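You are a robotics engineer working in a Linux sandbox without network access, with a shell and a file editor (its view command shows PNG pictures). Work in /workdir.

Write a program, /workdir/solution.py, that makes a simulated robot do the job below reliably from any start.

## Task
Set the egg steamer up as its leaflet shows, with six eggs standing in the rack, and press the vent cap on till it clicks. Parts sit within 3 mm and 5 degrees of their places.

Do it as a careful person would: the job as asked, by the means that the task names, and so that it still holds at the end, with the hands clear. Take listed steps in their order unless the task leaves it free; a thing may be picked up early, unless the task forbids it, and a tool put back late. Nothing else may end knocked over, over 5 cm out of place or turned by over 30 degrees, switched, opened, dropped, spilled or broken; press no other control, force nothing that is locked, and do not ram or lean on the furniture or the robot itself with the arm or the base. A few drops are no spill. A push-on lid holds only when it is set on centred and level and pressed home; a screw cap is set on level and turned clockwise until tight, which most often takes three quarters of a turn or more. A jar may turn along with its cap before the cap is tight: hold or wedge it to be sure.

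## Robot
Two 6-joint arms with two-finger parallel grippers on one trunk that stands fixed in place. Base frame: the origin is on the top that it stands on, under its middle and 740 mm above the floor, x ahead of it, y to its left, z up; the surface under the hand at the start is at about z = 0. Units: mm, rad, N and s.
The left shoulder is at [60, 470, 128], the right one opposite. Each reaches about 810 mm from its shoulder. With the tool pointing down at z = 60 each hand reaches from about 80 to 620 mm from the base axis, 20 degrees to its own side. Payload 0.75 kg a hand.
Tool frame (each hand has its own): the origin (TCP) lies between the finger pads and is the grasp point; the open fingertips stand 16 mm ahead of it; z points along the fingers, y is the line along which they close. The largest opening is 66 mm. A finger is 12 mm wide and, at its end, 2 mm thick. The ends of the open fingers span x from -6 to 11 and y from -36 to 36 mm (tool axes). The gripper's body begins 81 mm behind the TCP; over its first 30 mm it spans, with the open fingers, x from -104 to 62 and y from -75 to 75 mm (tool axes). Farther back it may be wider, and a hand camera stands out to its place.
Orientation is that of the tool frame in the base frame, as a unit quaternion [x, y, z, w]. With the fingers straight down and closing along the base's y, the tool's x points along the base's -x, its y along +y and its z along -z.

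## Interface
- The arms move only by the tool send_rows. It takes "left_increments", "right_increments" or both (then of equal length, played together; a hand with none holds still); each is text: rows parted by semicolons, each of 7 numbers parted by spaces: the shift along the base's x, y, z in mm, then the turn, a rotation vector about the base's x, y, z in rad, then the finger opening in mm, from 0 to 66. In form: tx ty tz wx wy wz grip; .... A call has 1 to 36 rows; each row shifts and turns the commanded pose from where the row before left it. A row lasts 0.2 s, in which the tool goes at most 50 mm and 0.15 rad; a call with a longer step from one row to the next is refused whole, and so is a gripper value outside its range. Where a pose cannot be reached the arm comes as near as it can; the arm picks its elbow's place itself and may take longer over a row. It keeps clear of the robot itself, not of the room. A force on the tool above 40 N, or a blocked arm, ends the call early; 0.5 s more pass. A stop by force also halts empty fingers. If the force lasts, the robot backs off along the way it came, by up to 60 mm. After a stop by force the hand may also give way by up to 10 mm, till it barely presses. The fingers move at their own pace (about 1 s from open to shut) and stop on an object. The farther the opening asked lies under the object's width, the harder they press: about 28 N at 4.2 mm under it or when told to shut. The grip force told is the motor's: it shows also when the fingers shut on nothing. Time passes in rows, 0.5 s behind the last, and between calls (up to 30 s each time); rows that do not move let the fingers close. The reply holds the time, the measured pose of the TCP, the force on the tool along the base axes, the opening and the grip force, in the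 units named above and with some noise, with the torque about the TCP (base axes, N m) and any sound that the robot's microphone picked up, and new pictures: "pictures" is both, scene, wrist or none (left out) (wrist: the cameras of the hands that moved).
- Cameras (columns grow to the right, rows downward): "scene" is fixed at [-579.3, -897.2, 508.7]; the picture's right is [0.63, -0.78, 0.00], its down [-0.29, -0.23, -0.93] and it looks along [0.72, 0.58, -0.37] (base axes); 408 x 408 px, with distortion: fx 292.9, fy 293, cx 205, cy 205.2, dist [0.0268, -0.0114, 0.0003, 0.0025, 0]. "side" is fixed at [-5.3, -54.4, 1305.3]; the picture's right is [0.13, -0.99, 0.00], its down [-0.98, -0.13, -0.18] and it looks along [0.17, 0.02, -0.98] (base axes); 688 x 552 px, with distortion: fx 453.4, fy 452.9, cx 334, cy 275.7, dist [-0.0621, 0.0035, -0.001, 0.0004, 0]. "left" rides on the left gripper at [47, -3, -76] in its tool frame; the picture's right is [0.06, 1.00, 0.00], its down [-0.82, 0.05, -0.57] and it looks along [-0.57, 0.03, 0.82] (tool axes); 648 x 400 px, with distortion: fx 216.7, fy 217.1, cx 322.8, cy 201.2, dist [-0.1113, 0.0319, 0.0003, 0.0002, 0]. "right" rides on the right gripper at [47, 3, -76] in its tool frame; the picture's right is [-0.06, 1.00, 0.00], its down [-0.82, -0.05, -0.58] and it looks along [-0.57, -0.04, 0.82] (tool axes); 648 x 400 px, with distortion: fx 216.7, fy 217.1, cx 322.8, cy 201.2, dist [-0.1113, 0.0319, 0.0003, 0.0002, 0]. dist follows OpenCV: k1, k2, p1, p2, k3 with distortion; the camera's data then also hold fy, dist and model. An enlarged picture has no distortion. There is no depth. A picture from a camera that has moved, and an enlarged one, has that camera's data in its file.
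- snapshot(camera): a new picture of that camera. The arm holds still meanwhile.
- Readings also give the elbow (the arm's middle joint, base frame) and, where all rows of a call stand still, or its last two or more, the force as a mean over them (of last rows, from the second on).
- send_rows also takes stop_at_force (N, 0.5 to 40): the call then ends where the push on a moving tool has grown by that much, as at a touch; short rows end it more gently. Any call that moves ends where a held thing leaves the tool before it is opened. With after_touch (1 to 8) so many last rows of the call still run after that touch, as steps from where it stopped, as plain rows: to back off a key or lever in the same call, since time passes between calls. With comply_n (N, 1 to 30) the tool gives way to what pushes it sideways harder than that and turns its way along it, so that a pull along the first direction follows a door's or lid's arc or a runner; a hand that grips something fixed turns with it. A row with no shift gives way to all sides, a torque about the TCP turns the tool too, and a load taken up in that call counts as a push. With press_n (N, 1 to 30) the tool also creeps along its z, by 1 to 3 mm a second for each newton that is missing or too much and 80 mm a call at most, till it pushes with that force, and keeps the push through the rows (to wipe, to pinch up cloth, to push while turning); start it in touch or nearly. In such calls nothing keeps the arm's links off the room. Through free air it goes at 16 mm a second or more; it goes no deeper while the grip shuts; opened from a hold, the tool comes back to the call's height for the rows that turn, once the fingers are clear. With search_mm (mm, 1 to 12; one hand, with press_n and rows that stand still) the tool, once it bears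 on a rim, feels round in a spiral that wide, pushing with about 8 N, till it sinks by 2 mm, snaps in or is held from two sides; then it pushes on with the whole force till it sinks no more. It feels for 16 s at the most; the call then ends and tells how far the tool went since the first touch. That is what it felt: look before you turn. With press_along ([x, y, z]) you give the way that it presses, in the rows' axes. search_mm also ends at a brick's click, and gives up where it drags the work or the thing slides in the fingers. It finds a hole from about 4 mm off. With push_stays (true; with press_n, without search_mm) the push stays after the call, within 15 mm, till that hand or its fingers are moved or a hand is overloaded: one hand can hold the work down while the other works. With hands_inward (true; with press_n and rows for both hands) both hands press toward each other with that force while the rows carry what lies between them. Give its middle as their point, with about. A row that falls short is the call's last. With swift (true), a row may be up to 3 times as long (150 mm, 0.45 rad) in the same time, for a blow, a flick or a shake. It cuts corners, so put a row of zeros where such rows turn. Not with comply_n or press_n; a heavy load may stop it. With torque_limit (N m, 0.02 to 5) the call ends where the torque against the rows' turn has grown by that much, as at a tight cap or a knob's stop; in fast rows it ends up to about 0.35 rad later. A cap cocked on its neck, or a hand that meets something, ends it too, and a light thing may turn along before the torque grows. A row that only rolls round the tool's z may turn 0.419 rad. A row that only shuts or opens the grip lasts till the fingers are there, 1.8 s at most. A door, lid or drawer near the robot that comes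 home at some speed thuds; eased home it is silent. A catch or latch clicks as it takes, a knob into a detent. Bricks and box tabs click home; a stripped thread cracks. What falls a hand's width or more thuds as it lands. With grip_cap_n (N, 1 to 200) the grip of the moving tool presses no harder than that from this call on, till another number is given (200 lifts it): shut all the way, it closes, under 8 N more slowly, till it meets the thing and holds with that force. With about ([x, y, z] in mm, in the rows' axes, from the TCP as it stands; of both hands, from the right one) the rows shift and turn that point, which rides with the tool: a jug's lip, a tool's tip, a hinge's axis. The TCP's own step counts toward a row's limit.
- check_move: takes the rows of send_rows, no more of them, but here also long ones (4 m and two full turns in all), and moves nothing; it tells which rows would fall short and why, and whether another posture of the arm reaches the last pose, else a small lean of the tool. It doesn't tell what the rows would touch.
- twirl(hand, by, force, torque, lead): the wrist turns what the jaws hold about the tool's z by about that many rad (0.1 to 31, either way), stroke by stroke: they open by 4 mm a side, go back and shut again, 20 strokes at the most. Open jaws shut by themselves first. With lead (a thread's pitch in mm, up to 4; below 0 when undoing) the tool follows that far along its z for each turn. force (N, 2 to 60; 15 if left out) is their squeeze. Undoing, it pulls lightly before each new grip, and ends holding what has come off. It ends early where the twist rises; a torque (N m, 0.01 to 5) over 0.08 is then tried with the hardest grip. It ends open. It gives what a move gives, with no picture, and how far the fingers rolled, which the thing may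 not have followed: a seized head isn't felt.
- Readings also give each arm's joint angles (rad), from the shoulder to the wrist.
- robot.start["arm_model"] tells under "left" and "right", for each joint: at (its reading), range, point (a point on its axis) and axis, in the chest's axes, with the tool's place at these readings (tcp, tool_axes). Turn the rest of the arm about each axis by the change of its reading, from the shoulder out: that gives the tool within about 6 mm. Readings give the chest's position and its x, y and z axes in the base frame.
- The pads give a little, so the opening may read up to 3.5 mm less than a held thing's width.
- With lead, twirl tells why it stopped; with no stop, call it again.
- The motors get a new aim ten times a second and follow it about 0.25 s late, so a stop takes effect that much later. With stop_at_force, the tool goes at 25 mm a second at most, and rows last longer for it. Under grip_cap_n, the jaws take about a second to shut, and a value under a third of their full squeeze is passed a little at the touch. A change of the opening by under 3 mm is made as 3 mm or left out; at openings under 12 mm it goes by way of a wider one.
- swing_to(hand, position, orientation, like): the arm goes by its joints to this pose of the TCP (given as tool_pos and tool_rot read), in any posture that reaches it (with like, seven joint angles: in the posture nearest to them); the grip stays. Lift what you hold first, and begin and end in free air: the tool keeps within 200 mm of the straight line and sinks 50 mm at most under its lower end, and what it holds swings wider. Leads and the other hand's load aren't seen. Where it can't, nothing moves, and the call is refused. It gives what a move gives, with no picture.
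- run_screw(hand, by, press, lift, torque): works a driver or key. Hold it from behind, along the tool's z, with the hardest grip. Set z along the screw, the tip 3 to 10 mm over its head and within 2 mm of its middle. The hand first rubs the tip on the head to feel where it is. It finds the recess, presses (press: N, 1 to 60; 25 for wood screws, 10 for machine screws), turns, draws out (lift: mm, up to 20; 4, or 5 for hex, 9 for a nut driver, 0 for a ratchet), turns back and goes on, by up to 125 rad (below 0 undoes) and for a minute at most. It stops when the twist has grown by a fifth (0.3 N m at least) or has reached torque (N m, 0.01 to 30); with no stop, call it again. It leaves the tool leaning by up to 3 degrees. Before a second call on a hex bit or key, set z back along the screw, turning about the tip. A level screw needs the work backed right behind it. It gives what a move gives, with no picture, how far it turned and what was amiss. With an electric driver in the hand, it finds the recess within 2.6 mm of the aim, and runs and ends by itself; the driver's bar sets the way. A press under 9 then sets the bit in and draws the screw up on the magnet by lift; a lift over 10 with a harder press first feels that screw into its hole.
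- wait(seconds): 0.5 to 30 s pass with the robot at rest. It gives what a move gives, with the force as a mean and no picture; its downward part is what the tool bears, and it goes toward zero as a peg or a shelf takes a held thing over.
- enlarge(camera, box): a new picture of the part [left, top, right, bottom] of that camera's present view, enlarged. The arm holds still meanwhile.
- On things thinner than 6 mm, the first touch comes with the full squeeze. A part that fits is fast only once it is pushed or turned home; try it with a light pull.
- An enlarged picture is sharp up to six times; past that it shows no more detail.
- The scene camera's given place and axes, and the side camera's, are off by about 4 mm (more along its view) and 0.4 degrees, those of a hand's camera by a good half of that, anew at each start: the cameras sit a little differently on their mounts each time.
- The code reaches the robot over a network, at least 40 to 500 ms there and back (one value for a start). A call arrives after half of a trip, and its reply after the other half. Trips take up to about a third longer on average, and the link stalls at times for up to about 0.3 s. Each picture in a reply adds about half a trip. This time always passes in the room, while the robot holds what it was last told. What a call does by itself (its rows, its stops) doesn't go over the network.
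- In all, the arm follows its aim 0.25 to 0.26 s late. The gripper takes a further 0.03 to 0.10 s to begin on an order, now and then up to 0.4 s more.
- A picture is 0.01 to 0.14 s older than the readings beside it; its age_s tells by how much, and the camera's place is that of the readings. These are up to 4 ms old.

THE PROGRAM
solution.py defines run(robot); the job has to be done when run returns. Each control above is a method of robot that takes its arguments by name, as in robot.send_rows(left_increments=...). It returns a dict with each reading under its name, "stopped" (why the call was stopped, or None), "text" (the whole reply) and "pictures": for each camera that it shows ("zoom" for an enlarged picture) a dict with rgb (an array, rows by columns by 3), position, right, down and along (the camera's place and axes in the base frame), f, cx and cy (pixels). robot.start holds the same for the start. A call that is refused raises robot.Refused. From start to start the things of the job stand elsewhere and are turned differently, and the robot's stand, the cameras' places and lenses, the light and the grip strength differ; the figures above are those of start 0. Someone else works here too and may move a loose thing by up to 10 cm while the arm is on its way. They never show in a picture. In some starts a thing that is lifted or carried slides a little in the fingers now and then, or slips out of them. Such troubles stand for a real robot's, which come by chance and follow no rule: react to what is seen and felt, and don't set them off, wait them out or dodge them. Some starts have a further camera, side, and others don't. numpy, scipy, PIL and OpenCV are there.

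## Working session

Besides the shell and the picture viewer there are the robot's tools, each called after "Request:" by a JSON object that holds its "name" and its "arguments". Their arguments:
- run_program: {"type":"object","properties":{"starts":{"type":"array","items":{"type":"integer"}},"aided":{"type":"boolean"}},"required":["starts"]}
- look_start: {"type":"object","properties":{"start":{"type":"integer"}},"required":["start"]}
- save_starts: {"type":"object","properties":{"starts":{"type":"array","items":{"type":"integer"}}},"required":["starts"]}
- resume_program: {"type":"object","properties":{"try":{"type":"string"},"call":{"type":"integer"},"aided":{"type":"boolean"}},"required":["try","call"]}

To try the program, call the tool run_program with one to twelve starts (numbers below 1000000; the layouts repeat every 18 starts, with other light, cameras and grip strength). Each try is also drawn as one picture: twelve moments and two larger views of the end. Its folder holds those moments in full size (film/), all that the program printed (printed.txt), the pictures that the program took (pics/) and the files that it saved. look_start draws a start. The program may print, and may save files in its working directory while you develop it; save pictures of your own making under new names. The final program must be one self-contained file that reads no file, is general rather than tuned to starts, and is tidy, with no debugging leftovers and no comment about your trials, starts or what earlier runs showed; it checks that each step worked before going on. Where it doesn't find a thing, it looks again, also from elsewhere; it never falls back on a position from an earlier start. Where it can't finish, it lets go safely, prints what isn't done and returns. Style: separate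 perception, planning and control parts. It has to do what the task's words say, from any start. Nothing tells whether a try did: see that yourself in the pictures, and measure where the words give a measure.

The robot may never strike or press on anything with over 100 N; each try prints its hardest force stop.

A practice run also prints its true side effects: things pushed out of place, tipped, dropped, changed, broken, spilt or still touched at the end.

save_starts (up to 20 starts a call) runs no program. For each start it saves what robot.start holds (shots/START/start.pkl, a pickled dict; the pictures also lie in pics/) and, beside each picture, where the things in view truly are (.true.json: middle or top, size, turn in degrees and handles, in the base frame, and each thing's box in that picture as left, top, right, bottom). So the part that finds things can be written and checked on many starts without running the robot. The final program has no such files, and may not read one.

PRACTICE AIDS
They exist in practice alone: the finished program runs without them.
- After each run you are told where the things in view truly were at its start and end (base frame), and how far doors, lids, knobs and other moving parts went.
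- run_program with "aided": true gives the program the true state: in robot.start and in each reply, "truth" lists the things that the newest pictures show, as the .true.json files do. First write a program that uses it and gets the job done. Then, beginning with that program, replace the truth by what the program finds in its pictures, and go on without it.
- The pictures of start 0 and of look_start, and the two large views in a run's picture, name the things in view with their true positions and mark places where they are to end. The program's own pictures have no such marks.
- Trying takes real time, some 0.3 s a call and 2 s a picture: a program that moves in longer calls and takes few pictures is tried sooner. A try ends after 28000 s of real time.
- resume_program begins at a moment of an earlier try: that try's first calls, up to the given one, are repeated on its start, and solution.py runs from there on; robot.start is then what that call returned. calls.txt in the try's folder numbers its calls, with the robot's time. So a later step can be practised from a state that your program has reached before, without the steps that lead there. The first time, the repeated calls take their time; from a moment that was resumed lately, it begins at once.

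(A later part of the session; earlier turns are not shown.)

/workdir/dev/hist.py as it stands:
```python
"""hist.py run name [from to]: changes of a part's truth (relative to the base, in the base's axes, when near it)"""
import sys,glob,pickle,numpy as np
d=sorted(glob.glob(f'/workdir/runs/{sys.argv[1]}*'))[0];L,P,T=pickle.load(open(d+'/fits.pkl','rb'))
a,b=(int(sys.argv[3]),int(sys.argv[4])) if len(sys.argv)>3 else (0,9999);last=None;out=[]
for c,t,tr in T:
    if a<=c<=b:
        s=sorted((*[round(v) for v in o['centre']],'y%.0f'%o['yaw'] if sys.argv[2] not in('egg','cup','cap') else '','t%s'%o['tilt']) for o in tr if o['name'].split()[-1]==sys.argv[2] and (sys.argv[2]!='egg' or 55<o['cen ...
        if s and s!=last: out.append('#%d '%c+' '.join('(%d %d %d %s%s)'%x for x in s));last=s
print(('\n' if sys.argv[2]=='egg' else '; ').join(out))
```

```bash
cd /workdir; cat src/40_planning.py
```

```text
# =============================================================================
# Planning
# =============================================================================

DOWN = turn_y(np.pi)
ALL_ROUND = tuple(np.arange(24) * np.pi / 12)
HALVES = (0.0, np.pi)
QUARTERS = (np.pi / 2, -np.pi / 2)


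@dataclass
class Grip:
    """How one kind of part is held."""
    holds: list         # (frame between the pads, which close along its y; cost of that hold)
    depth: float        # how far the fingertips reach past that frame
    width: float        # the opening that is read while the part is held
    approach: float     # opening on the way down to the part
    release: float      # opening when letting go
    force: float = 200
    pitches: tuple = (0, 0.15, 0.3, 0.45, 0.6)
    drop: float = 1.0   # height above its seat at which the part is let go
    play: float = 0.04  # by how much the part may turn as the fingers take it
    slip: float = 0.15  # by how much it may turn if it slips
    sag: float = 0.0    # by how much it tips for each mm that its middle lies beside the pads

    def fits(self, opening):
        return opening > 0.35 * self.width and abs(opening - self.width) < 3 + 0.08 * self.width

    def grasps(self):
        """Every tool pose, in the part's frame, from which the part can be held, with its cost."""
        pitches = sorted({sign * pitch for pitch in self.pitches for sign in (-1, 1)})
        for (hold, cost), pitch in itertools.product(self.holds, pitches):
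            yield hold @ pose(turn_y(pitch) @ DOWN) @ pose(origin=-self.pinch), cost

    @property
    def pinch(self):
        """The point between the pads, in the tool frame."""
        return FINGERTIP - self.depth * UP

    def doubt(self, local, shift, spin, across=1.0):
        """Covariance of a held part's pose `local` if it may shift and turn between the pads.

        Against the pads it gives only by the share `across` of what it does along them.
        """
        sigmas = np.array([shift, shift * across, shift, spin * across, spin, spin * across])
        pivot = lever(self.pinch, local[:3, 3]) * sigmas
        return pivot @ pivot.T

    def hanging(self, tool, frame):
        """The pose in the tool frame that a part takes on as it is lifted from `frame`."""
        local = inverse(tool) @ frame
        tip = turn(self.sag * np.cross(tool[2, :3], local[:3, 3] - self.pinch))
        return pose(tip, self.pinch - tip @ self.pinch) @ local


def wall_holds(offset, z, slant):
    """Holds on the walls, best in the middle of a long one."""
    holds = []
    for quarter, (along, cost) in itertools.product(range(4), ((0, 0), (-12, 6), (12, 6))):
        short = quarter % 2
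        wall_frame = pose(turn_z(quarter * np.pi / 2)) @ pose(
            turn((-slant, 0, 0)), (along, STACK_CORE[1 - short] + offset, z))
        holds += [(wall_frame @ pose(turn_z(yaw)), cost + 8 * short) for yaw in HALVES]
    return holds


def centre_holds(z, yaws):
    return [(pose(turn_z(yaw), z * UP), 0) for yaw in yaws]


GRIPS = {
    DISH: Grip(wall_holds(18.5, 15, 0.24), 4, 1.6, 14, 13, drop=16.5),
    RACK: Grip(centre_holds(22, HALVES), 8, 5, 36, 24),
    EGG: Grip(centre_holds(0, ALL_ROUND), 8, 41.5, 60, 49, 12, (0, 0.2, 0.4, 0.6, 0.8, 0.95, 1.25, 1.6),
              drop=2.5, play=0.01),
    COLLAR: Grip(wall_holds(31.5, 45, 0.0), 8, 2.7, 28, 16, drop=10.0, sag=0.0006),
    TIER: Grip(centre_holds(24, QUARTERS), 8, 5, 36, 24),
    CUP: Grip(centre_holds(19, ALL_ROUND), 6, 50, 66, 64, 4),
    LID: Grip(centre_holds(46, ALL_ROUND), 5, 32.4, 54, 48),
    CAP: Grip(centre_holds(9, ALL_ROUND), 5, 29, 52, 44, drop=7.0, play=0.01, slip=0.02),
}
SLIDING_GRIPS = {   # for parts that are slid where they lie; the rack's fin is free of eggs at its ends
    RACK: Grip([(pose(turn_z(yaw), (x, 0, 30)), 0) for yaw in HALVES for x in (-20, 20)], 4, 5, 15, 15),
    COLLAR: GRIPS[COLLAR],
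}


@dataclass
class Seat:
    """A place for a part: `local` on the thing `support`, or on the table without one."""
    support: Thing
    local: np.ndarray

    def turned(self, yaw):
        return Seat(self.support, self.local @ pose(turn_z(yaw)))

    def pose(self):
        return self.support.pose() @ self.local if self.support else self.local

    def misfit(self, thing, height=0.0):
        """How far a thing is from `height` above this seat: sideways, and up at its highest."""
        kind, local = thing.kind, inverse(shifted(self.pose(), height * UP)) @ thing.pose()
        skew = 0 if kind.round else abs(wrapped(heading(local), np.pi))
        rises = apply(local, kind.skin)[:, 2] - kind.skin[:, 2]
        return np.array([np.hypot(*local[:2, 3]) + 0.5 * skew * kind.half_size[0], rises.max()])

    def drop(self, kind):
        return GRIPS[kind].drop if self.support else 0.5


@dataclass
class Plan:
    hand: str
    grasp: np.ndarray       # the tool's pose in the part's frame
    seat: Seat
    cost: float


def cheapest(plans):
    return min((plan for plan in plans if plan and np.isfinite(plan.cost)),
               default=None, key=lambda plan: plan.cost)


class Terrain:
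    """The heights of what stands on the table, and the way that keeps lowest over them."""

    CELL = 5.0
    BESIDE, ABOVE = 9.0, 8.0    # room that is kept from things
    LOWEST = 16.0               # height at which the bare table is crossed
    HARMLESS_FALL = 20.0
    SLOPE = 2.5                 # of the way up and down
    POINTS = level_grid(*TABLE, CELL, 0)

    def __init__(self, heights, bodies):
        self.heights = np.float32(heights)
        for kind, frame in bodies:
            points = apply(frame, kind.skin)
            levels = 2 * np.ceil(points[:, 2] / 2)
            for level in np.unique(levels):
                hull = cv2.convexHull(self._cells(points[levels >= level]))
                layer = cv2.fillPoly(np.zeros_like(self.heights), [hull], level)
                self.heights = np.maximum(self.heights, layer)

    def _cells(self, points):
        return np.int32(np.round((points[..., :2] - TABLE[0]) / self.CELL))

    def _disc(self, radius):
        offsets = np.arange(-(radius // self.CELL), radius // self.CELL + 1) * self.CELL
        return np.uint8(np.hypot(offsets, offsets[:, None]) <= radius)

    def _passing_heights(self, load):
        """For each cell, the least height of a point round which the points `load` are carried."""
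        reach, ground = np.hypot(*load[:, :2].T), np.maximum(self.heights, self.LOWEST - self.ABOVE)
        radii = (0, 10, 16, 21, 26, 32, 40, 50, 65, 85, 110, 140, 180)
        return self.ABOVE + np.max(
            [cv2.dilate(ground, self._disc(outer + self.BESIDE)) - load[reach >= inner, 2].min()
             for inner, outer in zip(radii, radii[1:]) if inner < reach.max()], 0)

    def _cheapest_cells(self, costs, start, goal):
        """The cells (rows, columns) of the cheapest way between two points."""
        numbers = np.arange(costs.size).reshape(costs.shape)
        steps = np.array([(0, 1), (1, 0), (1, 1), (1, -1), (1, 2), (2, 1), (1, -2), (2, -1)])
        here = numbers[2:-2, 2:-2].reshape(-1, 1)
        there = here + steps @ (costs.shape[1], 1)
        weights = np.hypot(*steps.T) * (costs.flat[here] + costs.flat[there])
        links = coo_matrix((weights.ravel(), (here.repeat(len(steps)), there.ravel())), (costs.size,) * 2)
        inner = np.subtract(costs.shape, 3)
        first, last = (numbers[tuple(np.clip(self._cells(end)[::-1], 2, inner))] for end in (start, goal))
        following = dijkstra(links.tocsr(), False, last, return_predecessors=True)[1]
        way = [first]
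        while way[-1] != last:
            way.append(following[way[-1]])
        return np.unravel_index(way, costs.shape)

    def way(self, start, goal, load, tolls):
        """Evenly spaced points from above `start` to above `goal`; `tolls` adds a cost to each cell."""
        passing = self._passing_heights(load)
        fall = passing + load[:, 2].min() - cv2.erode(self.heights, self._disc(10))
        costs = 1 + tolls + 0.02 * passing + 0.15 * np.maximum(0, fall - self.HARMLESS_FALL)
        corners = self.POINTS[self._cheapest_cells(cv2.GaussianBlur(costs, (0, 0), 1.5), start, goal)]
        corners = np.vstack([start, corners[1:-1], goal])[:, :2]
        along = np.r_[0, np.cumsum(np.linalg.norm(np.diff(corners, axis=0), axis=1) + 1e-6)]
        marks = np.linspace(0, along[-1], 12 + int(along[-1] / 8))
        points = np.transpose([np.interp(marks, along, axis) for axis in corners.T])
        points[1:-1] = gaussian_filter1d(points, 1.2, axis=0, mode="nearest")[1:-1]
        columns, rows = np.clip(self._cells(points), 0, np.subtract(passing.shape[::-1], 1)).T
        ramps = self.SLOPE * np.maximum(0, np.abs(marks - marks[:, None]) - self.CELL)
        return np.c_[points, (passing[rows, columns] - ramps).max(1)]


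class Planner:
    """Chooses grasps and paths from the present estimate of the world."""

    CRUISE = 110.0          # loose things on the table are lower than this
    PICK_RISE, PLACE_RISE = 40.0, 70.0      # straight way needed above a grasp and a seat
    RELAY_COST = 16.0       # of putting a part down for the other hand to take
    MAST = Kind("mast", [Solid([(-9, 0), (52, 0), (52, 45), (32, 60), (32, 400), (-9, 400)])])
    ARM_FOOT = Kind("arm foot", [Solid([(-9, 0), (112, 0), (112, 14), (84, 14), (84, 170),
                                        (-9, 170)])])
    LEAFLET_FOOT, LEAFLET_SLOPE = 535.0, 0.6    # leaflets lean at the back of the table

    def __init__(self, world, clutter, permits):
        """`permits(hand, tools, opening)` tells whether the robot would let a hand follow a path."""
        self.world, self.clutter, self.permits = world, clutter, permits
        self.fixtures = [(self.MAST, pose())] + [
            (self.ARM_FOOT, pose(origin=arm.linkage.shoulder * (1, 1, 0)))
            for arm in world.arms.values()]
        self.bad_grasps = []    # tool poses at which picking has failed
        self.relays = Counter()     # how often each part has been put down on its way

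    # ---- costs

    def parts(self, but=None):
        return [(thing.kind, thing.pose()) for thing in self.world.things
                if thing is not but and not thing.holder]

    def bodies(self, but=None):
        return self.fixtures + self.parts(but)

    @staticmethod
    def clearance(points, bodies):
        """Least distance of points from the bodies, up to 20 mm."""
        least = 20.0
        for kind, frame in bodies:
            local = apply(inverse(frame), points)
            near = ((np.hypot(local[:, 0], local[:, 1]) < kind.radius + least)
                    & (local[:, 2] < kind.top + least))
            if near.any():
                least = min(least, kind.clearance(local[near]).min())
        return least

    def posture_cost(self, hand, tool, rise):
        """Cost of working at a tool pose; infinite if it or the way above is out of reach."""
        arm = self.world.arms[hand]
        tilt = np.pi - lean(tool)
        if tilt > 1.0:
            return np.inf
        q = arm.solve(tool)
        if arm.linkage.margin(q) < 0.06:
            return np.inf
        if arm.linkage.margin(arm.solve(shifted(tool, rise * UP))) < 0.05:
            return np.inf
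        return (8 * tilt + 10 * tilt ** 2 + 0.05 * q[5] ** 2 + 0.5 * q[3] ** 2
                + 6 * max(0, 0.6 - arm.linkage.margin(q)) ** 2)

    def crowding_cost(self, tool, opening, bodies):
        """Cost of what lies round the hand at a pose; infinite if it would touch."""
        points = apply(tool, hand_skin(opening))
        gap = self.clearance(np.vstack([points, points + 12 * UP, points + 30 * UP]), bodies)
        if gap < 0.5 or points[:, 2].min() < 1:
            return np.inf
        leaflet = (points[:, 0] - self.LEAFLET_FOOT - self.LEAFLET_SLOPE * points[:, 2]).max()
        clutter = self.clutter.around(points) * np.clip((self.CRUISE - points[:, 2]) / 50, 0, 1)
        return (20 / (gap + 2) + 0.05 * max(0, leaflet + 15)
                + 2 * clutter.max() + 8 * clutter.mean())

    def guard_cost(self, hand, tool, opening):
        """Cost of a grasp at or beyond the bounds that the robot keeps round its own body."""
        if self.clearance(apply(tool, hand_skin(opening)), self.fixtures) >= 20:
            return 0
        path = self.route(hand, self.hover(hand, tool)) + [self.raised(hand, tool, self.PICK_RISE), tool]
        inward = unit((self.world.arms[hand].linkage.shoulder - tool[:3, 3]) * (1, 1, 0))
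        if not self.permits(hand, path, opening):
            return np.inf
        return 0 if self.permits(hand, path + [shifted(tool, 5 * inward)], opening) else 8

    def repeat_cost(self, tool):
        return sum(10 * (np.abs(twist_between(tool, bad) / np.repeat([25, 0.5], 3)).max() < 1)
                   for bad in self.bad_grasps)

    # ---- grasps and seats

    def next_move(self, things, seat, working):
        """(thing, plan) for the part that is easiest to bring to a seat, or toward it."""
        moves = []
        for thing in sorted(things, key=lambda thing: distance(thing.pose(), seat.pose()))[:3]:
            plan = self.transfer(thing, [seat], {hand: 3 * (hand != working)
                                                 for hand in self.world.arms})
            if not plan or plan.cost > self.RELAY_COST + 6:
                plan = cheapest([plan, self.relay(thing, seat)])
            if plan:
                moves.append((thing, plan))
            if plan and plan.cost < 8:
                break
        return min(moves, default=(None, None), key=lambda move: move[1].cost)

    def relay(self, thing, seat):
        """A plan to put a thing down where the hand that is nearest to its seat can take it."""
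        shoulders = {hand: arm.linkage.shoulder for hand, arm in self.world.arms.items()}
        frame = thing.pose()
        taker = min(shoulders, key=lambda hand: np.linalg.norm(shoulders[hand] - seat.pose()[:3, 3]))
        giver = min(shoulders, key=lambda hand: self.reach_cost(hand, frame[:3, 3]) + 3 * (hand != taker))
        spots, cost = self.free_spots(thing, {giver, taker}), self.RELAY_COST * (1 + self.relays[thing])
        plans = [self.transfer(thing, spots, {giver: cost})]
        if thing.kind is EGG and lean(frame) > 1:   # pointing at the arm, it is easy to stand up
            places = [spot.local[:3, 3] - 3.5 * UP for spot in spots]
            lying = [Seat(None, pose(turn_z(bearing(place, shoulders[giver])) @ turn_y(1.33), place))
                     for place in places]
            plans.append(self.transfer(thing, lying, {giver: 2 * cost}))
        return cheapest(plans)

    def reach_cost(self, hand, point):
        """Cost of taking something at a point, with the fingers leaning as far as is needed."""
        outward = turn_z(bearing(self.world.arms[hand].linkage.shoulder, point))
        return min(self.posture_cost(hand, pose(outward @ turn_y(-tilt) @ DOWN, point), self.PLACE_RISE)
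                   for tilt in (0, 0.3, 0.6))

    def free_spots(self, thing, hands):
        """The best few seats on the bare table that all the given hands can reach."""
        kind, bodies, spots = thing.kind, self.bodies(thing), []
        for x, y in itertools.product(np.arange(100, 480, 25), np.arange(-700, 701, 25)):
            point = np.array([x, y, 35.0])
            cost = sum(self.reach_cost(hand, point) for hand in hands)
            cost += sum(20 * (np.linalg.norm(point - foot[:3, 3]) < 200) for _, foot in self.fixtures)
            for yaw in (0.0, np.pi / 2)[:2 - kind.round] if np.isfinite(cost) else ():
                frame = pose(turn_z(yaw), (x, y, -kind.bottom))
                area = apply(frame, np.vstack([kind.skin * (share, share, 1) for share in (0.5, 1)]))
                rim_points = area + 22 * unit((area - frame[:3, 3]) * (1, 1, 0))
                if self.clearance(area, bodies) > 12:
                    spots.append((cost + 30 * self.clutter.around(np.vstack([area, rim_points])).max()
                                  - 0.2 * self.clearance(rim_points, bodies)
                                  + 0.005 * distance(frame, thing.pose()), frame))
        return [Seat(None, frame) for _, frame in sorted(spots, key=lambda spot: spot[0])[:3]]

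    def transfer(self, thing, seats, hands):
        """The cheapest way to put a thing on one of the seats; `hands` gives each hand's cost."""
        kind, frame, bodies = thing.kind, thing.pose(), self.bodies(thing)
        picks = []
        for hand, (grasp, cost) in itertools.product(hands, GRIPS[kind].grasps()):
            tool = frame @ grasp
            if abs(tool[2, 1]) < 0.3:
                cost += hands[hand] + self.posture_cost(hand, tool, self.PICK_RISE)
                picks.append((cost + self.repeat_cost(tool) + 20 * tool[2, 1] ** 2, hand, grasp))
        best, known = None, {}
        for cost, hand, grasp in sorted(picks, key=lambda pick: pick[0]):
            if not cost < (best.cost if best else np.inf):
                break
            cost += self.crowding_cost(frame @ grasp, GRIPS[kind].approach, bodies)
            plan = np.isfinite(cost) and self.placing(kind, hand, grasp, seats, bodies, known)
            if plan and cost + plan.cost < (best.cost if best else np.inf):
                cost += plan.cost + self.guard_cost(hand, frame @ grasp, GRIPS[kind].approach)
                best = cheapest([best, Plan(hand, grasp, plan.seat, cost)])
        return best

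    def placing(self, kind, hand, grasp, seats, bodies, known, rise=PLACE_RISE, extra=0.0):
        """The cheapest seat for a part held with this grasp; `known` keeps costs found before."""
        best = None
        for seat, yaw in itertools.product(seats, ALL_ROUND if kind.round else HALVES):
            seat = seat.turned(yaw)
            tool = shifted(seat.pose() @ grasp, (seat.drop(kind) + extra) * UP)
            key = (hand, *np.round(tool[:3].ravel(), 2))
            if key not in known:
                known[key] = self.posture_cost(hand, tool, rise)
                if np.isfinite(known[key]):
                    known[key] += self.crowding_cost(tool, GRIPS[kind].release, bodies)
            if known[key] < (best.cost if best else np.inf):
                best = Plan(hand, grasp, seat, known[key])
        return best

    def sliding(self, thing, seat, working):
        """A plan to slide a thing to a seat close by, or None."""
        grip, frame, bodies = SLIDING_GRIPS[thing.kind], thing.pose(), self.bodies(thing)
        seat = seat.turned(np.pi * (frame[:3, 0] @ seat.pose()[:3, 0] < 0))
        plans = []
        for hand, (grasp, cost) in itertools.product(self.world.arms, grip.grasps()):
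            cost += 3 * (hand != working) + self.posture_cost(hand, frame @ grasp, self.PLACE_RISE)
            if np.isfinite(cost):
                cost += self.crowding_cost(frame @ grasp, grip.approach, bodies)
            plans.append(Plan(hand, grasp, seat, cost))
        return cheapest(plans)

    def setting_down(self, hand, thing, seats):
        """(seat, height above it at which to let go) for a thing as it is now held, or None."""
        for extra in (0.0, 2.0, 4.0):
            plan = self.placing(thing.kind, hand, inverse(thing.local), seats, self.bodies(), {},
                                self.PLACE_RISE / 2, extra)
            if plan:
                return plan.seat, plan.seat.drop(thing.kind) + extra
        return None

    def laying_down(self, hand, thing, seats):
        """A tool pose that lays a thing which hangs askew on the table, at the first seat if any."""
        arm = self.world.arms[hand]
        place = (seats[0].pose() if seats else thing.pose())[:3, 3]
        tool = pose(turn_z(bearing(arm.linkage.shoulder, place)) @ DOWN)
        points = apply(tool, np.vstack([apply(thing.local, thing.kind.skin), hand_skin(arm.opening)]))
        middle = (tool @ thing.local)[:3, 3]
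        return shifted(tool, np.r_[place[:2] - middle[:2], 2 - points[:, 2].min()])

    # ---- paths

    def raised(self, hand, tool, rise):
        """The pose above a tool pose, drawn in toward the shoulder if it is out of reach."""
        arm = self.world.arms[hand]
        inward = unit((arm.linkage.shoulder - tool[:3, 3]) * (1, 1, 0))
        for drawn in range(0, 250, 5):
            above = shifted(tool, rise * UP + drawn * inward)
            if arm.solve(above)[2] > 0.22:
                break
        return above

    def hover(self, hand, tool):
        """The pose from which a part is looked at before it is taken."""
        return self.raised(hand, tool @ pose(origin=-90 * UP), 0)

    def kept_out(self, hand, tool, radius):
        """The pose pushed out to at least `radius` from the arm's own foot."""
        outward = (tool[:3, 3] - self.world.arms[hand].linkage.shoulder) * (1, 1, 0)
        return shifted(tool, unit(outward) * max(0, radius - np.linalg.norm(outward)))

    def terrain(self, ends):
        """What a way between two points has to clear; unknown things are taken to be tall."""
        points, stand = Terrain.POINTS, self.clutter.stand
        stands = [] if stand is None else [(EGG_STAND, stand)]
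        unknown = self.clutter.around(points) >= 0.5
        for end in ends:
            unknown &= np.linalg.norm(points - end * (1, 1, 0), axis=2) > 45
        for kind, frame in self.fixtures + stands:
            unknown &= kind.clearance(apply(inverse(frame), points + 10 * UP)) > 25
        heights = np.where(unknown, self.CRUISE, 0 if stands else EGG_STAND.top)
        return Terrain(heights, stands + self.parts())

    def low_route(self, hand, thing, goal):
        """Tool poses that carry a small part so low that a fall would not harm it, or None."""
        arm = self.world.arms[hand]
        shoulder = arm.linkage.shoulder
        skin = np.vstack([hand_skin(arm.opening), apply(thing.local, thing.kind.skin)])
        middle, first, last = thing.local[:3, 3], arm.q, arm.solve(goal)
        ends = np.array([apply(arm.tool(), middle), apply(goal, middle)])
        load = np.vstack([(skin - middle) @ arm.tool(q)[:3, :3].T for q in np.linspace(first, last, 7)])
        tolls = np.maximum(0, np.linalg.norm(Terrain.POINTS - shoulder, axis=2)
                           - max(520, *np.linalg.norm(ends * (1, 1, 0) - shoulder, axis=1)) - 10)
        for _, frame in self.fixtures:
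            tolls += np.maximum(0, 215 - np.linalg.norm(Terrain.POINTS - frame[:3, 3], axis=2)) / 8
        points = self.terrain(ends).way(*ends, load, tolls)
        tools = []
        for point, share in zip(points, (1 - np.cos(np.linspace(0, np.pi, len(points)))) / 2):
            tool = arm.tool(first + share * (last - first))
            rotation = turn_z(bearing(shoulder, point) - bearing(shoulder, apply(tool, middle))) @ tool[:3, :3]
            tools.append(pose(rotation, point - rotation @ middle))
        tools = tools[int(points[0, 2] < ends[0, 2]):-1 if points[-1, 2] < ends[1, 2] else None] + [goal]
        postures = np.array([arm.solve(tool) for tool in tools])
        swept = np.vstack([apply(tool, skin) for tool in tools])
        if (min(map(arm.linkage.margin, postures)) < 0.045 or np.abs(np.diff(postures, axis=0)).max() > 1
                or self.clearance(swept, self.bodies()) < 0.5):
            return None
        if self.clearance(swept, self.fixtures) < 20 and not self.permits(hand, tools[:36], arm.opening):
            return None
        return tools

    def route(self, hand, goal):
        """Tool poses that lead to a goal over everything in the way."""
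        arm, held = self.world.arms[hand], self.world.held()
        skin = hand_skin(66)
        if held and held.holder is arm:
            skin = np.vstack([skin, apply(held.local, held.kind.skin)])
        start, bodies = arm.tool(), self.bodies()
        lows = [apply(end, skin)[:, 2].min() for end in (start, goal)]
        way = twist_between(start, goal)
        short = np.hypot(*way[:2]) + 120 * np.linalg.norm(way[3:]) < 45
        lowest = min(lows) if short else np.clip(0 if held else max(lows), self.CRUISE, 190)
        best = None
        for height, radius in itertools.product(np.arange(lowest, max(lowest + 1, 260), 15), (0, 320)):
            ends = [self.raised(hand, end, height - low) if height > low + 1 else end
                    for end, low in zip((start, goal), lows)]
            turns = [self.kept_out(hand, end, radius) for end in ends]
            between = np.linspace(arm.solve(turns[0]), arm.solve(turns[1]), 3 if short else 20)
            gap = self.clearance(np.vstack([apply(arm.tool(q), skin) for q in between]), bodies)
            if best is None or gap > best[0] + 2:
                best = gap, [ends[0], *turns, ends[1]]
            if gap > (4 if short else 17):
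                break
        over = best[1]
        rise, sink = (min(above[2, 3] - end[2, 3], self.PICK_RISE)
                      for above, end in ((over[0], start), (over[-1], goal)))
        return [self.raised(hand, start, rise), *over, self.raised(hand, goal, sink), goal]

    def viewpoint(self, hand, point, height, yaw=0.0, tilt=0.0):
        """A tool pose from which the hand's camera has a point in clear view."""
        shoulder = self.world.arms[hand].linkage.shoulder
        rotation = turn_z(bearing(shoulder, point) + yaw) @ turn_y(-tilt) @ DOWN
        sight = rotation @ (-0.22, 0, 1)
        eye = point - sight * (height - point[2]) / -sight[2]
        tool = pose(rotation, eye - rotation @ self.world.arms[hand].camera_seat[:3, 3])
        return self.raised(hand, self.kept_out(hand, tool, 190), 0)

    def scan_points(self, near):
        """(hand, point) pairs from which the hands' cameras cover the table, nearest first."""
        shoulders = {hand: arm.linkage.shoulder for hand, arm in self.world.arms.items()}
        rings = ((420, (-1.15, -0.45, 0.3)), (200, (-1.2, 0.0, 1.2)), (590, (-0.75, 0.05)))
        points = []
        for hand in sorted(shoulders, key=lambda hand: np.linalg.norm(shoulders[hand] - near)):
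            side = np.sign(shoulders[hand][1])
            own = [shoulders[hand] * (1, 1, 0) + turn_z(side * angle) @ (radius, 0, 0)
                   for radius, angles in rings for angle in angles]
            points += [(hand, point) for point in sorted(own, key=lambda p: np.linalg.norm(p - near))]
        return points

    def parking(self, hand):
        """A pose out to the side, from which the arm hides little of the table."""
        shoulder = self.world.arms[hand].linkage.shoulder
        out = turn_z(np.sign(shoulder[1]) * 1.6)
        return pose(out @ DOWN, shoulder * (1, 1, 0) + out @ (320, 0, 230))
```

```bash
cd /workdir; W=190 dev/lg 034_start16 140 200 | head -110; python dev/hist.py 034_start16 egg 140 280 | cut -c1-3000; python dev/hist.py 034_start16 rack 140 460| cut -c1-1500
```

```text
 140 fingers (49,) 48.8 0.0
 143 #143 JOINT 5 sc 0.76 wk 0.68 [0.4 0 0] [-0.1 0 0]
 143 -> base | err [14 0.9 -0.8] lean 0 tt 0 ye 0.2
 143 #143 left base sc 0.89 wk 0.84 seen 0.42 [0 -0.3 -0.1] [0 0 0.1]
 143 -> base | err [14 0.8 -0.8] lean 0 tt 0 ye 0.2
 143 #143 left rack sc 0.84 wk 0.77 seen 0.72 [0.3 0.4 0] [0 0 -0.1]
 143 #143 left rack wide sc 0.85 wk 0.79 seen 0.72 [0.3 0.5 -0.1] [0 0 -0.2]
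 143 -> rack | err [9.6 0.8 0] lean 0 tt 0 ye 0.8
 143 #143 left egg sc 0.82 wk 0.71 seen 1.00 [-0.2 0.5 1.3] [-0.7 -0.8 0]
 143 #143 left egg wide sc 0.87 wk 0.73 seen 1.00 [-0.8 1.9 4.1] [-5.3 -2.6 0]
 143 -> egg | err [9.9 1.9 -0.6] lean 1 tt 0 ye 0.0
 143 #143 left egg sc 0.96 wk 0.92 seen 0.68 [0 0.4 0.3] [-0.3 0.6 0]
 143 -> egg | err [10.5 1.2 -1] lean 4 tt 2 ye 0.0
 143 SEATED egg [0.4 0.2 1.2] [0.4 1.5] lean 1.0 yaw 0.0
 143 PLAN egg [348 343 31] left cost 6.2 tilt 0.00 
 145 #145 left egg wide sc 0.99 wk 0.95 seen 1.00 [0.9 -0.6 2.3] [-0.1 0 0]
 145 #145 left egg sc 0.99 wk 0.95 seen 1.00 [0.9 -0.6 2.4] [0 0 0]
 145 -> egg | err [8.7 1.7 0.1] lean 0 tt 0 ye 0.0
 146 fingers (60,) 59.7 0.0
 148 #148 left egg sc 0.99 wk 0.95 seen 1.00 [-0.1 0 -0.3] [-0.1 0 0]
 148 -> egg | err [8.6 1.7 -0.2] lean 0 tt 0 ye 0.0
 150 settle 1.2/1.5 calls 2 [-0.9 0.2 0.9] [0 -0.1 0] F [1.1, 0.0, 3.9]
 151 fingers (0, 12) 41.0 9.8
 153 #153 left egg held sc 0.96 wk 0.92 seen 0.67 [0.1 -0.1 -0.1] [0 0.2 0]
 153 -> egg | err [9.5 2 -0.4] lean 0 tt 0 ye 0.0
 153 LOW egg 0.1s len 408 stand 30 30 30 26 16 16 16 16 16 16 16 16 16 36 52 60 60 60 60 66 76 58
 154 REPLY stopped in row 35 (left hand): the held thing left the tool; the commanded pose is now the measured one {'stopped in row 35 (left hand)': 'the held thing left the tool; the comman
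 154 Trying again, as the left hand was stopped in row 35 (left hand): the held thing left the tool; the commanded pose is now the measured one.
 155 fingers (49,) 48.0 0.0
 158 #158 JOINT 6 sc 0.46 wk 0.39 [0.1 0.3 -0.4] [0 0.1 0.1]
 158 -> tier | err [11.3 1.3 -0.9] lean 0 tt 0 ye -0.1
 158 #158 left tier sc 0.71 wk 0.61 seen 0.98 [0.2 0.1 -0.1] [0 0.1 0]
 158 -> tier | err [11.4 1.3 -0.9] lean 0 tt 0 ye -0.2
 158 #158 left rack sc 0.16 wk 0.09 seen 0.75 [1 0 0.1] [0 -0.1 0]
 158 #158 left collar sc 0.68 wk 0.59 seen 0.68 [0 -0.2 0.2] [0.1 0 0]
 158 -> collar | err [11.6 2 0.3] lean 0 tt 0 ye 0.1
 158 #158 left base sc 0.25 wk 0.04 seen 0.54 [0.1 0.1 0.2] [0 0 0]
 162 sighting #159 egg 0.87 [246 -128 59] lean 0 | err [10 2.6 -0.9] lean 0 tt 1 ye 0.0
 162 sighting #162 egg 0.54 [394 -90 55] lean 90 | err [102.3 45.4 -8.4] lean 90 tt 3 ye 0.0
 162 sighting #160 egg 0.50 [276 4 55] lean 90 | err [14.5 0.2 -14.4] lean 90 tt 93 ye 0.0
 162 sighting #161 egg 0.32 [562 -228 22] lean 81 | err [270.7 -92.8 -41.1] lean 81 tt 3 ye 0.0
 162 #159 left egg sc 0.91 wk 0.82 seen 0.68 [0 0 1.6] [-0.1 0.1 0]
 162 -> egg | err [10.1 2.6 0.7] lean 0 tt 1 ye 0.0
 162 PLAN egg [348 401 31] left cost 4.6 tilt 0.00 
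 164 #164 left egg wide sc 0.99 wk 0.95 seen 1.00 [-0.5 -0.1 3.4] [0 0 0]
 164 #164 left egg sc 0.99 wk 0.95 seen 1.00 [-0.5 -0.1 3.3] [0.1 0.1 0]
 164 -> egg | err [9.2 2 0.2] lean 0 tt 0 ye 0.0
 165 fingers (60,) 59.7 0.1
 167 #167 left egg sc 0.99 wk 0.95 seen 1.00 [0 0.2 -0.3] [0 0 0]
 167 -> egg | err [9.2 2.2 0] lean 0 tt 0 ye 0.0
 170 settle 1.2/1.5 calls 3 [0 -0.8 4.9] [0.2 0.2 0] F [1.5, -0.2, 3.0]
 171 fingers (0, 12) 42.1 10.4
 173 #173 left egg held sc 0.96 wk 0.89 seen 0.71 [0.2 0.3 -0.3] [0 0.1 0]
 173 -> egg | err [8.9 1.9 -1.1] lean 0 tt 0 ye 0.0
 173 LOW egg 0.1s len 466 stand 30 30 30 30 30 30 25 16 16 16 16 16 16 16 16 16 46 56 60 60 60 60 69 80
 176 #176 left egg held sc 0.91 wk 0.76 seen 0.71 [-0.1 0 0.2] [0 0.1 0]
 176 -> egg | err [9.8 2.4 0.2] lean 0 tt 0 ye 0.0
 176 #176 JOINT 5 sc 0.19 wk 0.09 [0.7 -0.1 0.3] [0 -0.1 0]
 176 #176 JOINT 5 sc 0.36 wk 0.09 [3.1 -15.8 0] [0 0 3.9]
 176 Trying again, as the is not where it was.
 176 LOW egg 0.1s len 195 stand 80 73 65 60 60 60 60 60 60 53 31 16
 178 #178 left egg held sc 0.97 wk 0.92 seen 0.71 [0.1 -0.1 -0.3] [0 0.1 0]
 178 -> egg | err [9.7 2.1 -0.5] lean 0 tt 0 ye 0.0
 180 #180 left egg held sc 0.98 wk 0.92 seen 0.71 [0 0 -0.1] [0 0.1 0]
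 180 -> egg | err [9.6 1.8 -0.5] lean 0 tt 0 ye 0.0
 183 settle 0.5/1.3 calls 3 [-0.1 0 0.8] [-0.3 -0.1 -0.1] F [0.1, -1.6, 3.2]
 184 #184 left egg held sc 0.98 wk 0.93 seen 0.71 [0 0 0] [0 0.1 0]
 184 -> egg | err [9.9 2 -0.8] lean 0 tt 0 ye 0.0
 185 fingers (49,) 49.1 0.0
 188 #188 JOINT 6 sc 0.46 wk 0.40 [0.7 0.4 -0.1] [0 0 0.1]
 188 -> tier | err [11.4 1.2 -0.9] lean 0 tt 0 ye -0.1
 188 #188 left tier sc 0.65 wk 0.56 seen 1.00 [0.2 0 0] [0 0 0]
 188 -> tier | err [11.4 1.2 -0.9] lean 0 tt 0 ye -0.1
 188 #188 left rack sc 0.66 wk 0.54 seen 0.72 [1.9 -27 -0.2] [0 0 3.1]
 188 -> rack | err [10.5 2 0] lean 0 tt 0 ye -0.1
 188 #188 left collar sc 0.68 wk 0.60 seen 0.63 [0.9 -0.1 0.1] [0.1 0 0]
 188 -> collar | err [11.6 2 0.3] lean 0 tt 0 ye 0.1
 188 #188 left lid sc 0.63 wk 0.50 seen 0.54 [-0.5 0.1 -0.1] [0 0 0]
 188 -> lid | err [9.3 2.3 -0.6] lean 0 tt 0 ye 0.1
 188 #188 left base sc 0.44 wk 0.31 seen 0.54 [0 -0.6 0.1] [0 0 0.1]
 189 sighting #189 base 0.35 [273 -66 0] lean 0 | err [9.6 10.8 -0.8] lean 0 tt 0 ye -0.2
 194 sighting #192 base 0.38 [285 -76 0] lean 0 | err [22 1.1 -0.8] lean 0 tt 0 ye -0.1
 196 #196 JOINT 6 sc 0.55 wk 0.48 [-6.9 -20.4 -3.3] [-1.9 1.2 -2.9]
 196 -> rack | err [8.1 1.5 0] lean 0 tt 0 ye -0.6
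 196 #196 right rack sc 0.79 wk 0.71 seen 0.77 [0.7 0.5 -0.6] [0 -0.2 0]
 196 -> rack | err [7.9 1.4 0] lean 0 tt 0 ye -0.6
 196 #196 right tier sc 0.79 wk 0.69 seen 0.57 [-1.5 -1 0.4] [0 -0.4 -0.4]
 196 -> tier | err [5.8 -1.1 -0.9] lean 0 tt 0 ye -0.5
 196 #196 right base sc 0.45 wk 0.33 seen 0.54 [0.1 -0.3 0] [-0.1 0 0.1]
 196 -> base | err [10.3 3.8 -0.8] lean 0 tt 0 ye -1.0
 197 sighting #197 base 0.41 [273 -75 0] lean 0 | err [10.3 1.7 -0.8] lean 0 tt 0 ye -0.4
 199 #199 JOINT 6 sc 0.67 wk 0.61 [-0.6 1 0] [0.1 0.2 -0.1]
 199 -> lid | err [6.3 0.4 -0.6] lean 0 tt 0 ye -0.2
 199 #199 right lid sc 0.72 wk 0.68 seen 0.89 [0.2 0 0] [0 0.1 -0.1]
 199 -> lid | err [6.3 0.5 -0.6] lean 0 tt 0 ye -0.2
 199 #199 right tier sc 0.85 wk 0.78 seen 0.66 [-0.4 0.1 -0.5] [0 0 -0.1]
 199 -> tier | err [6.5 -0.7 -0.9] lean 0 tt 0 ye -0.5
 199 #199 right rack sc 0.75 wk 0.69 seen 0.66 [-0.2 0.1 0.6] [0 0.1 0.1]
 199 -> rack | err [7.4 1.3 0] lean 0 tt 0 ye -0.2
 199 sighting #199 base 0.31 [624 -194 0] lean 0 | err [359.2 -114.8 -0.8] lean 0 tt 0 ye 78.1
 199 sighting #199 base 0.30 [279 -79 0] lean 0 | err [16.2 -1.9 -0.8] lean 0 tt 0 ye -4.9
#143 (230 -101 62 t2) (288 -107 63 t0)
#158 (236 -131 62 t1) (293 -133 63 t3)
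#265 (293 -135 63 t3)
#274 (238 -74 64 t0) (293 -135 63 t3)
#278 (237 -74 63 t1) (293 -135 63 t3)
#143 (265 -45 60 y-96t0); #158 (266 -73 60 y-92t0); #265 (266 -75 60 y-92t0); #290 (268 -77 60 y-91t0); #309 (268 -79 60 y-92t0); #323 (268 -78 60 y-91t0); #336 (269 -81 60 y-92t0); #343 (268 -81 60 y-91t0); #345 (268 -80 60 y-91t0); #354 (270 -80 60 y-91t0); #368 (268 -76 60 y-91t0); #392 (265 -73 60 y-93t0); #399 (265 -74 60 y-93t0); #420 (268 -77 60 y-91t0); #440 (268 -76 60 y-91t0); #444 (268 -77 60 y-91t0)
```

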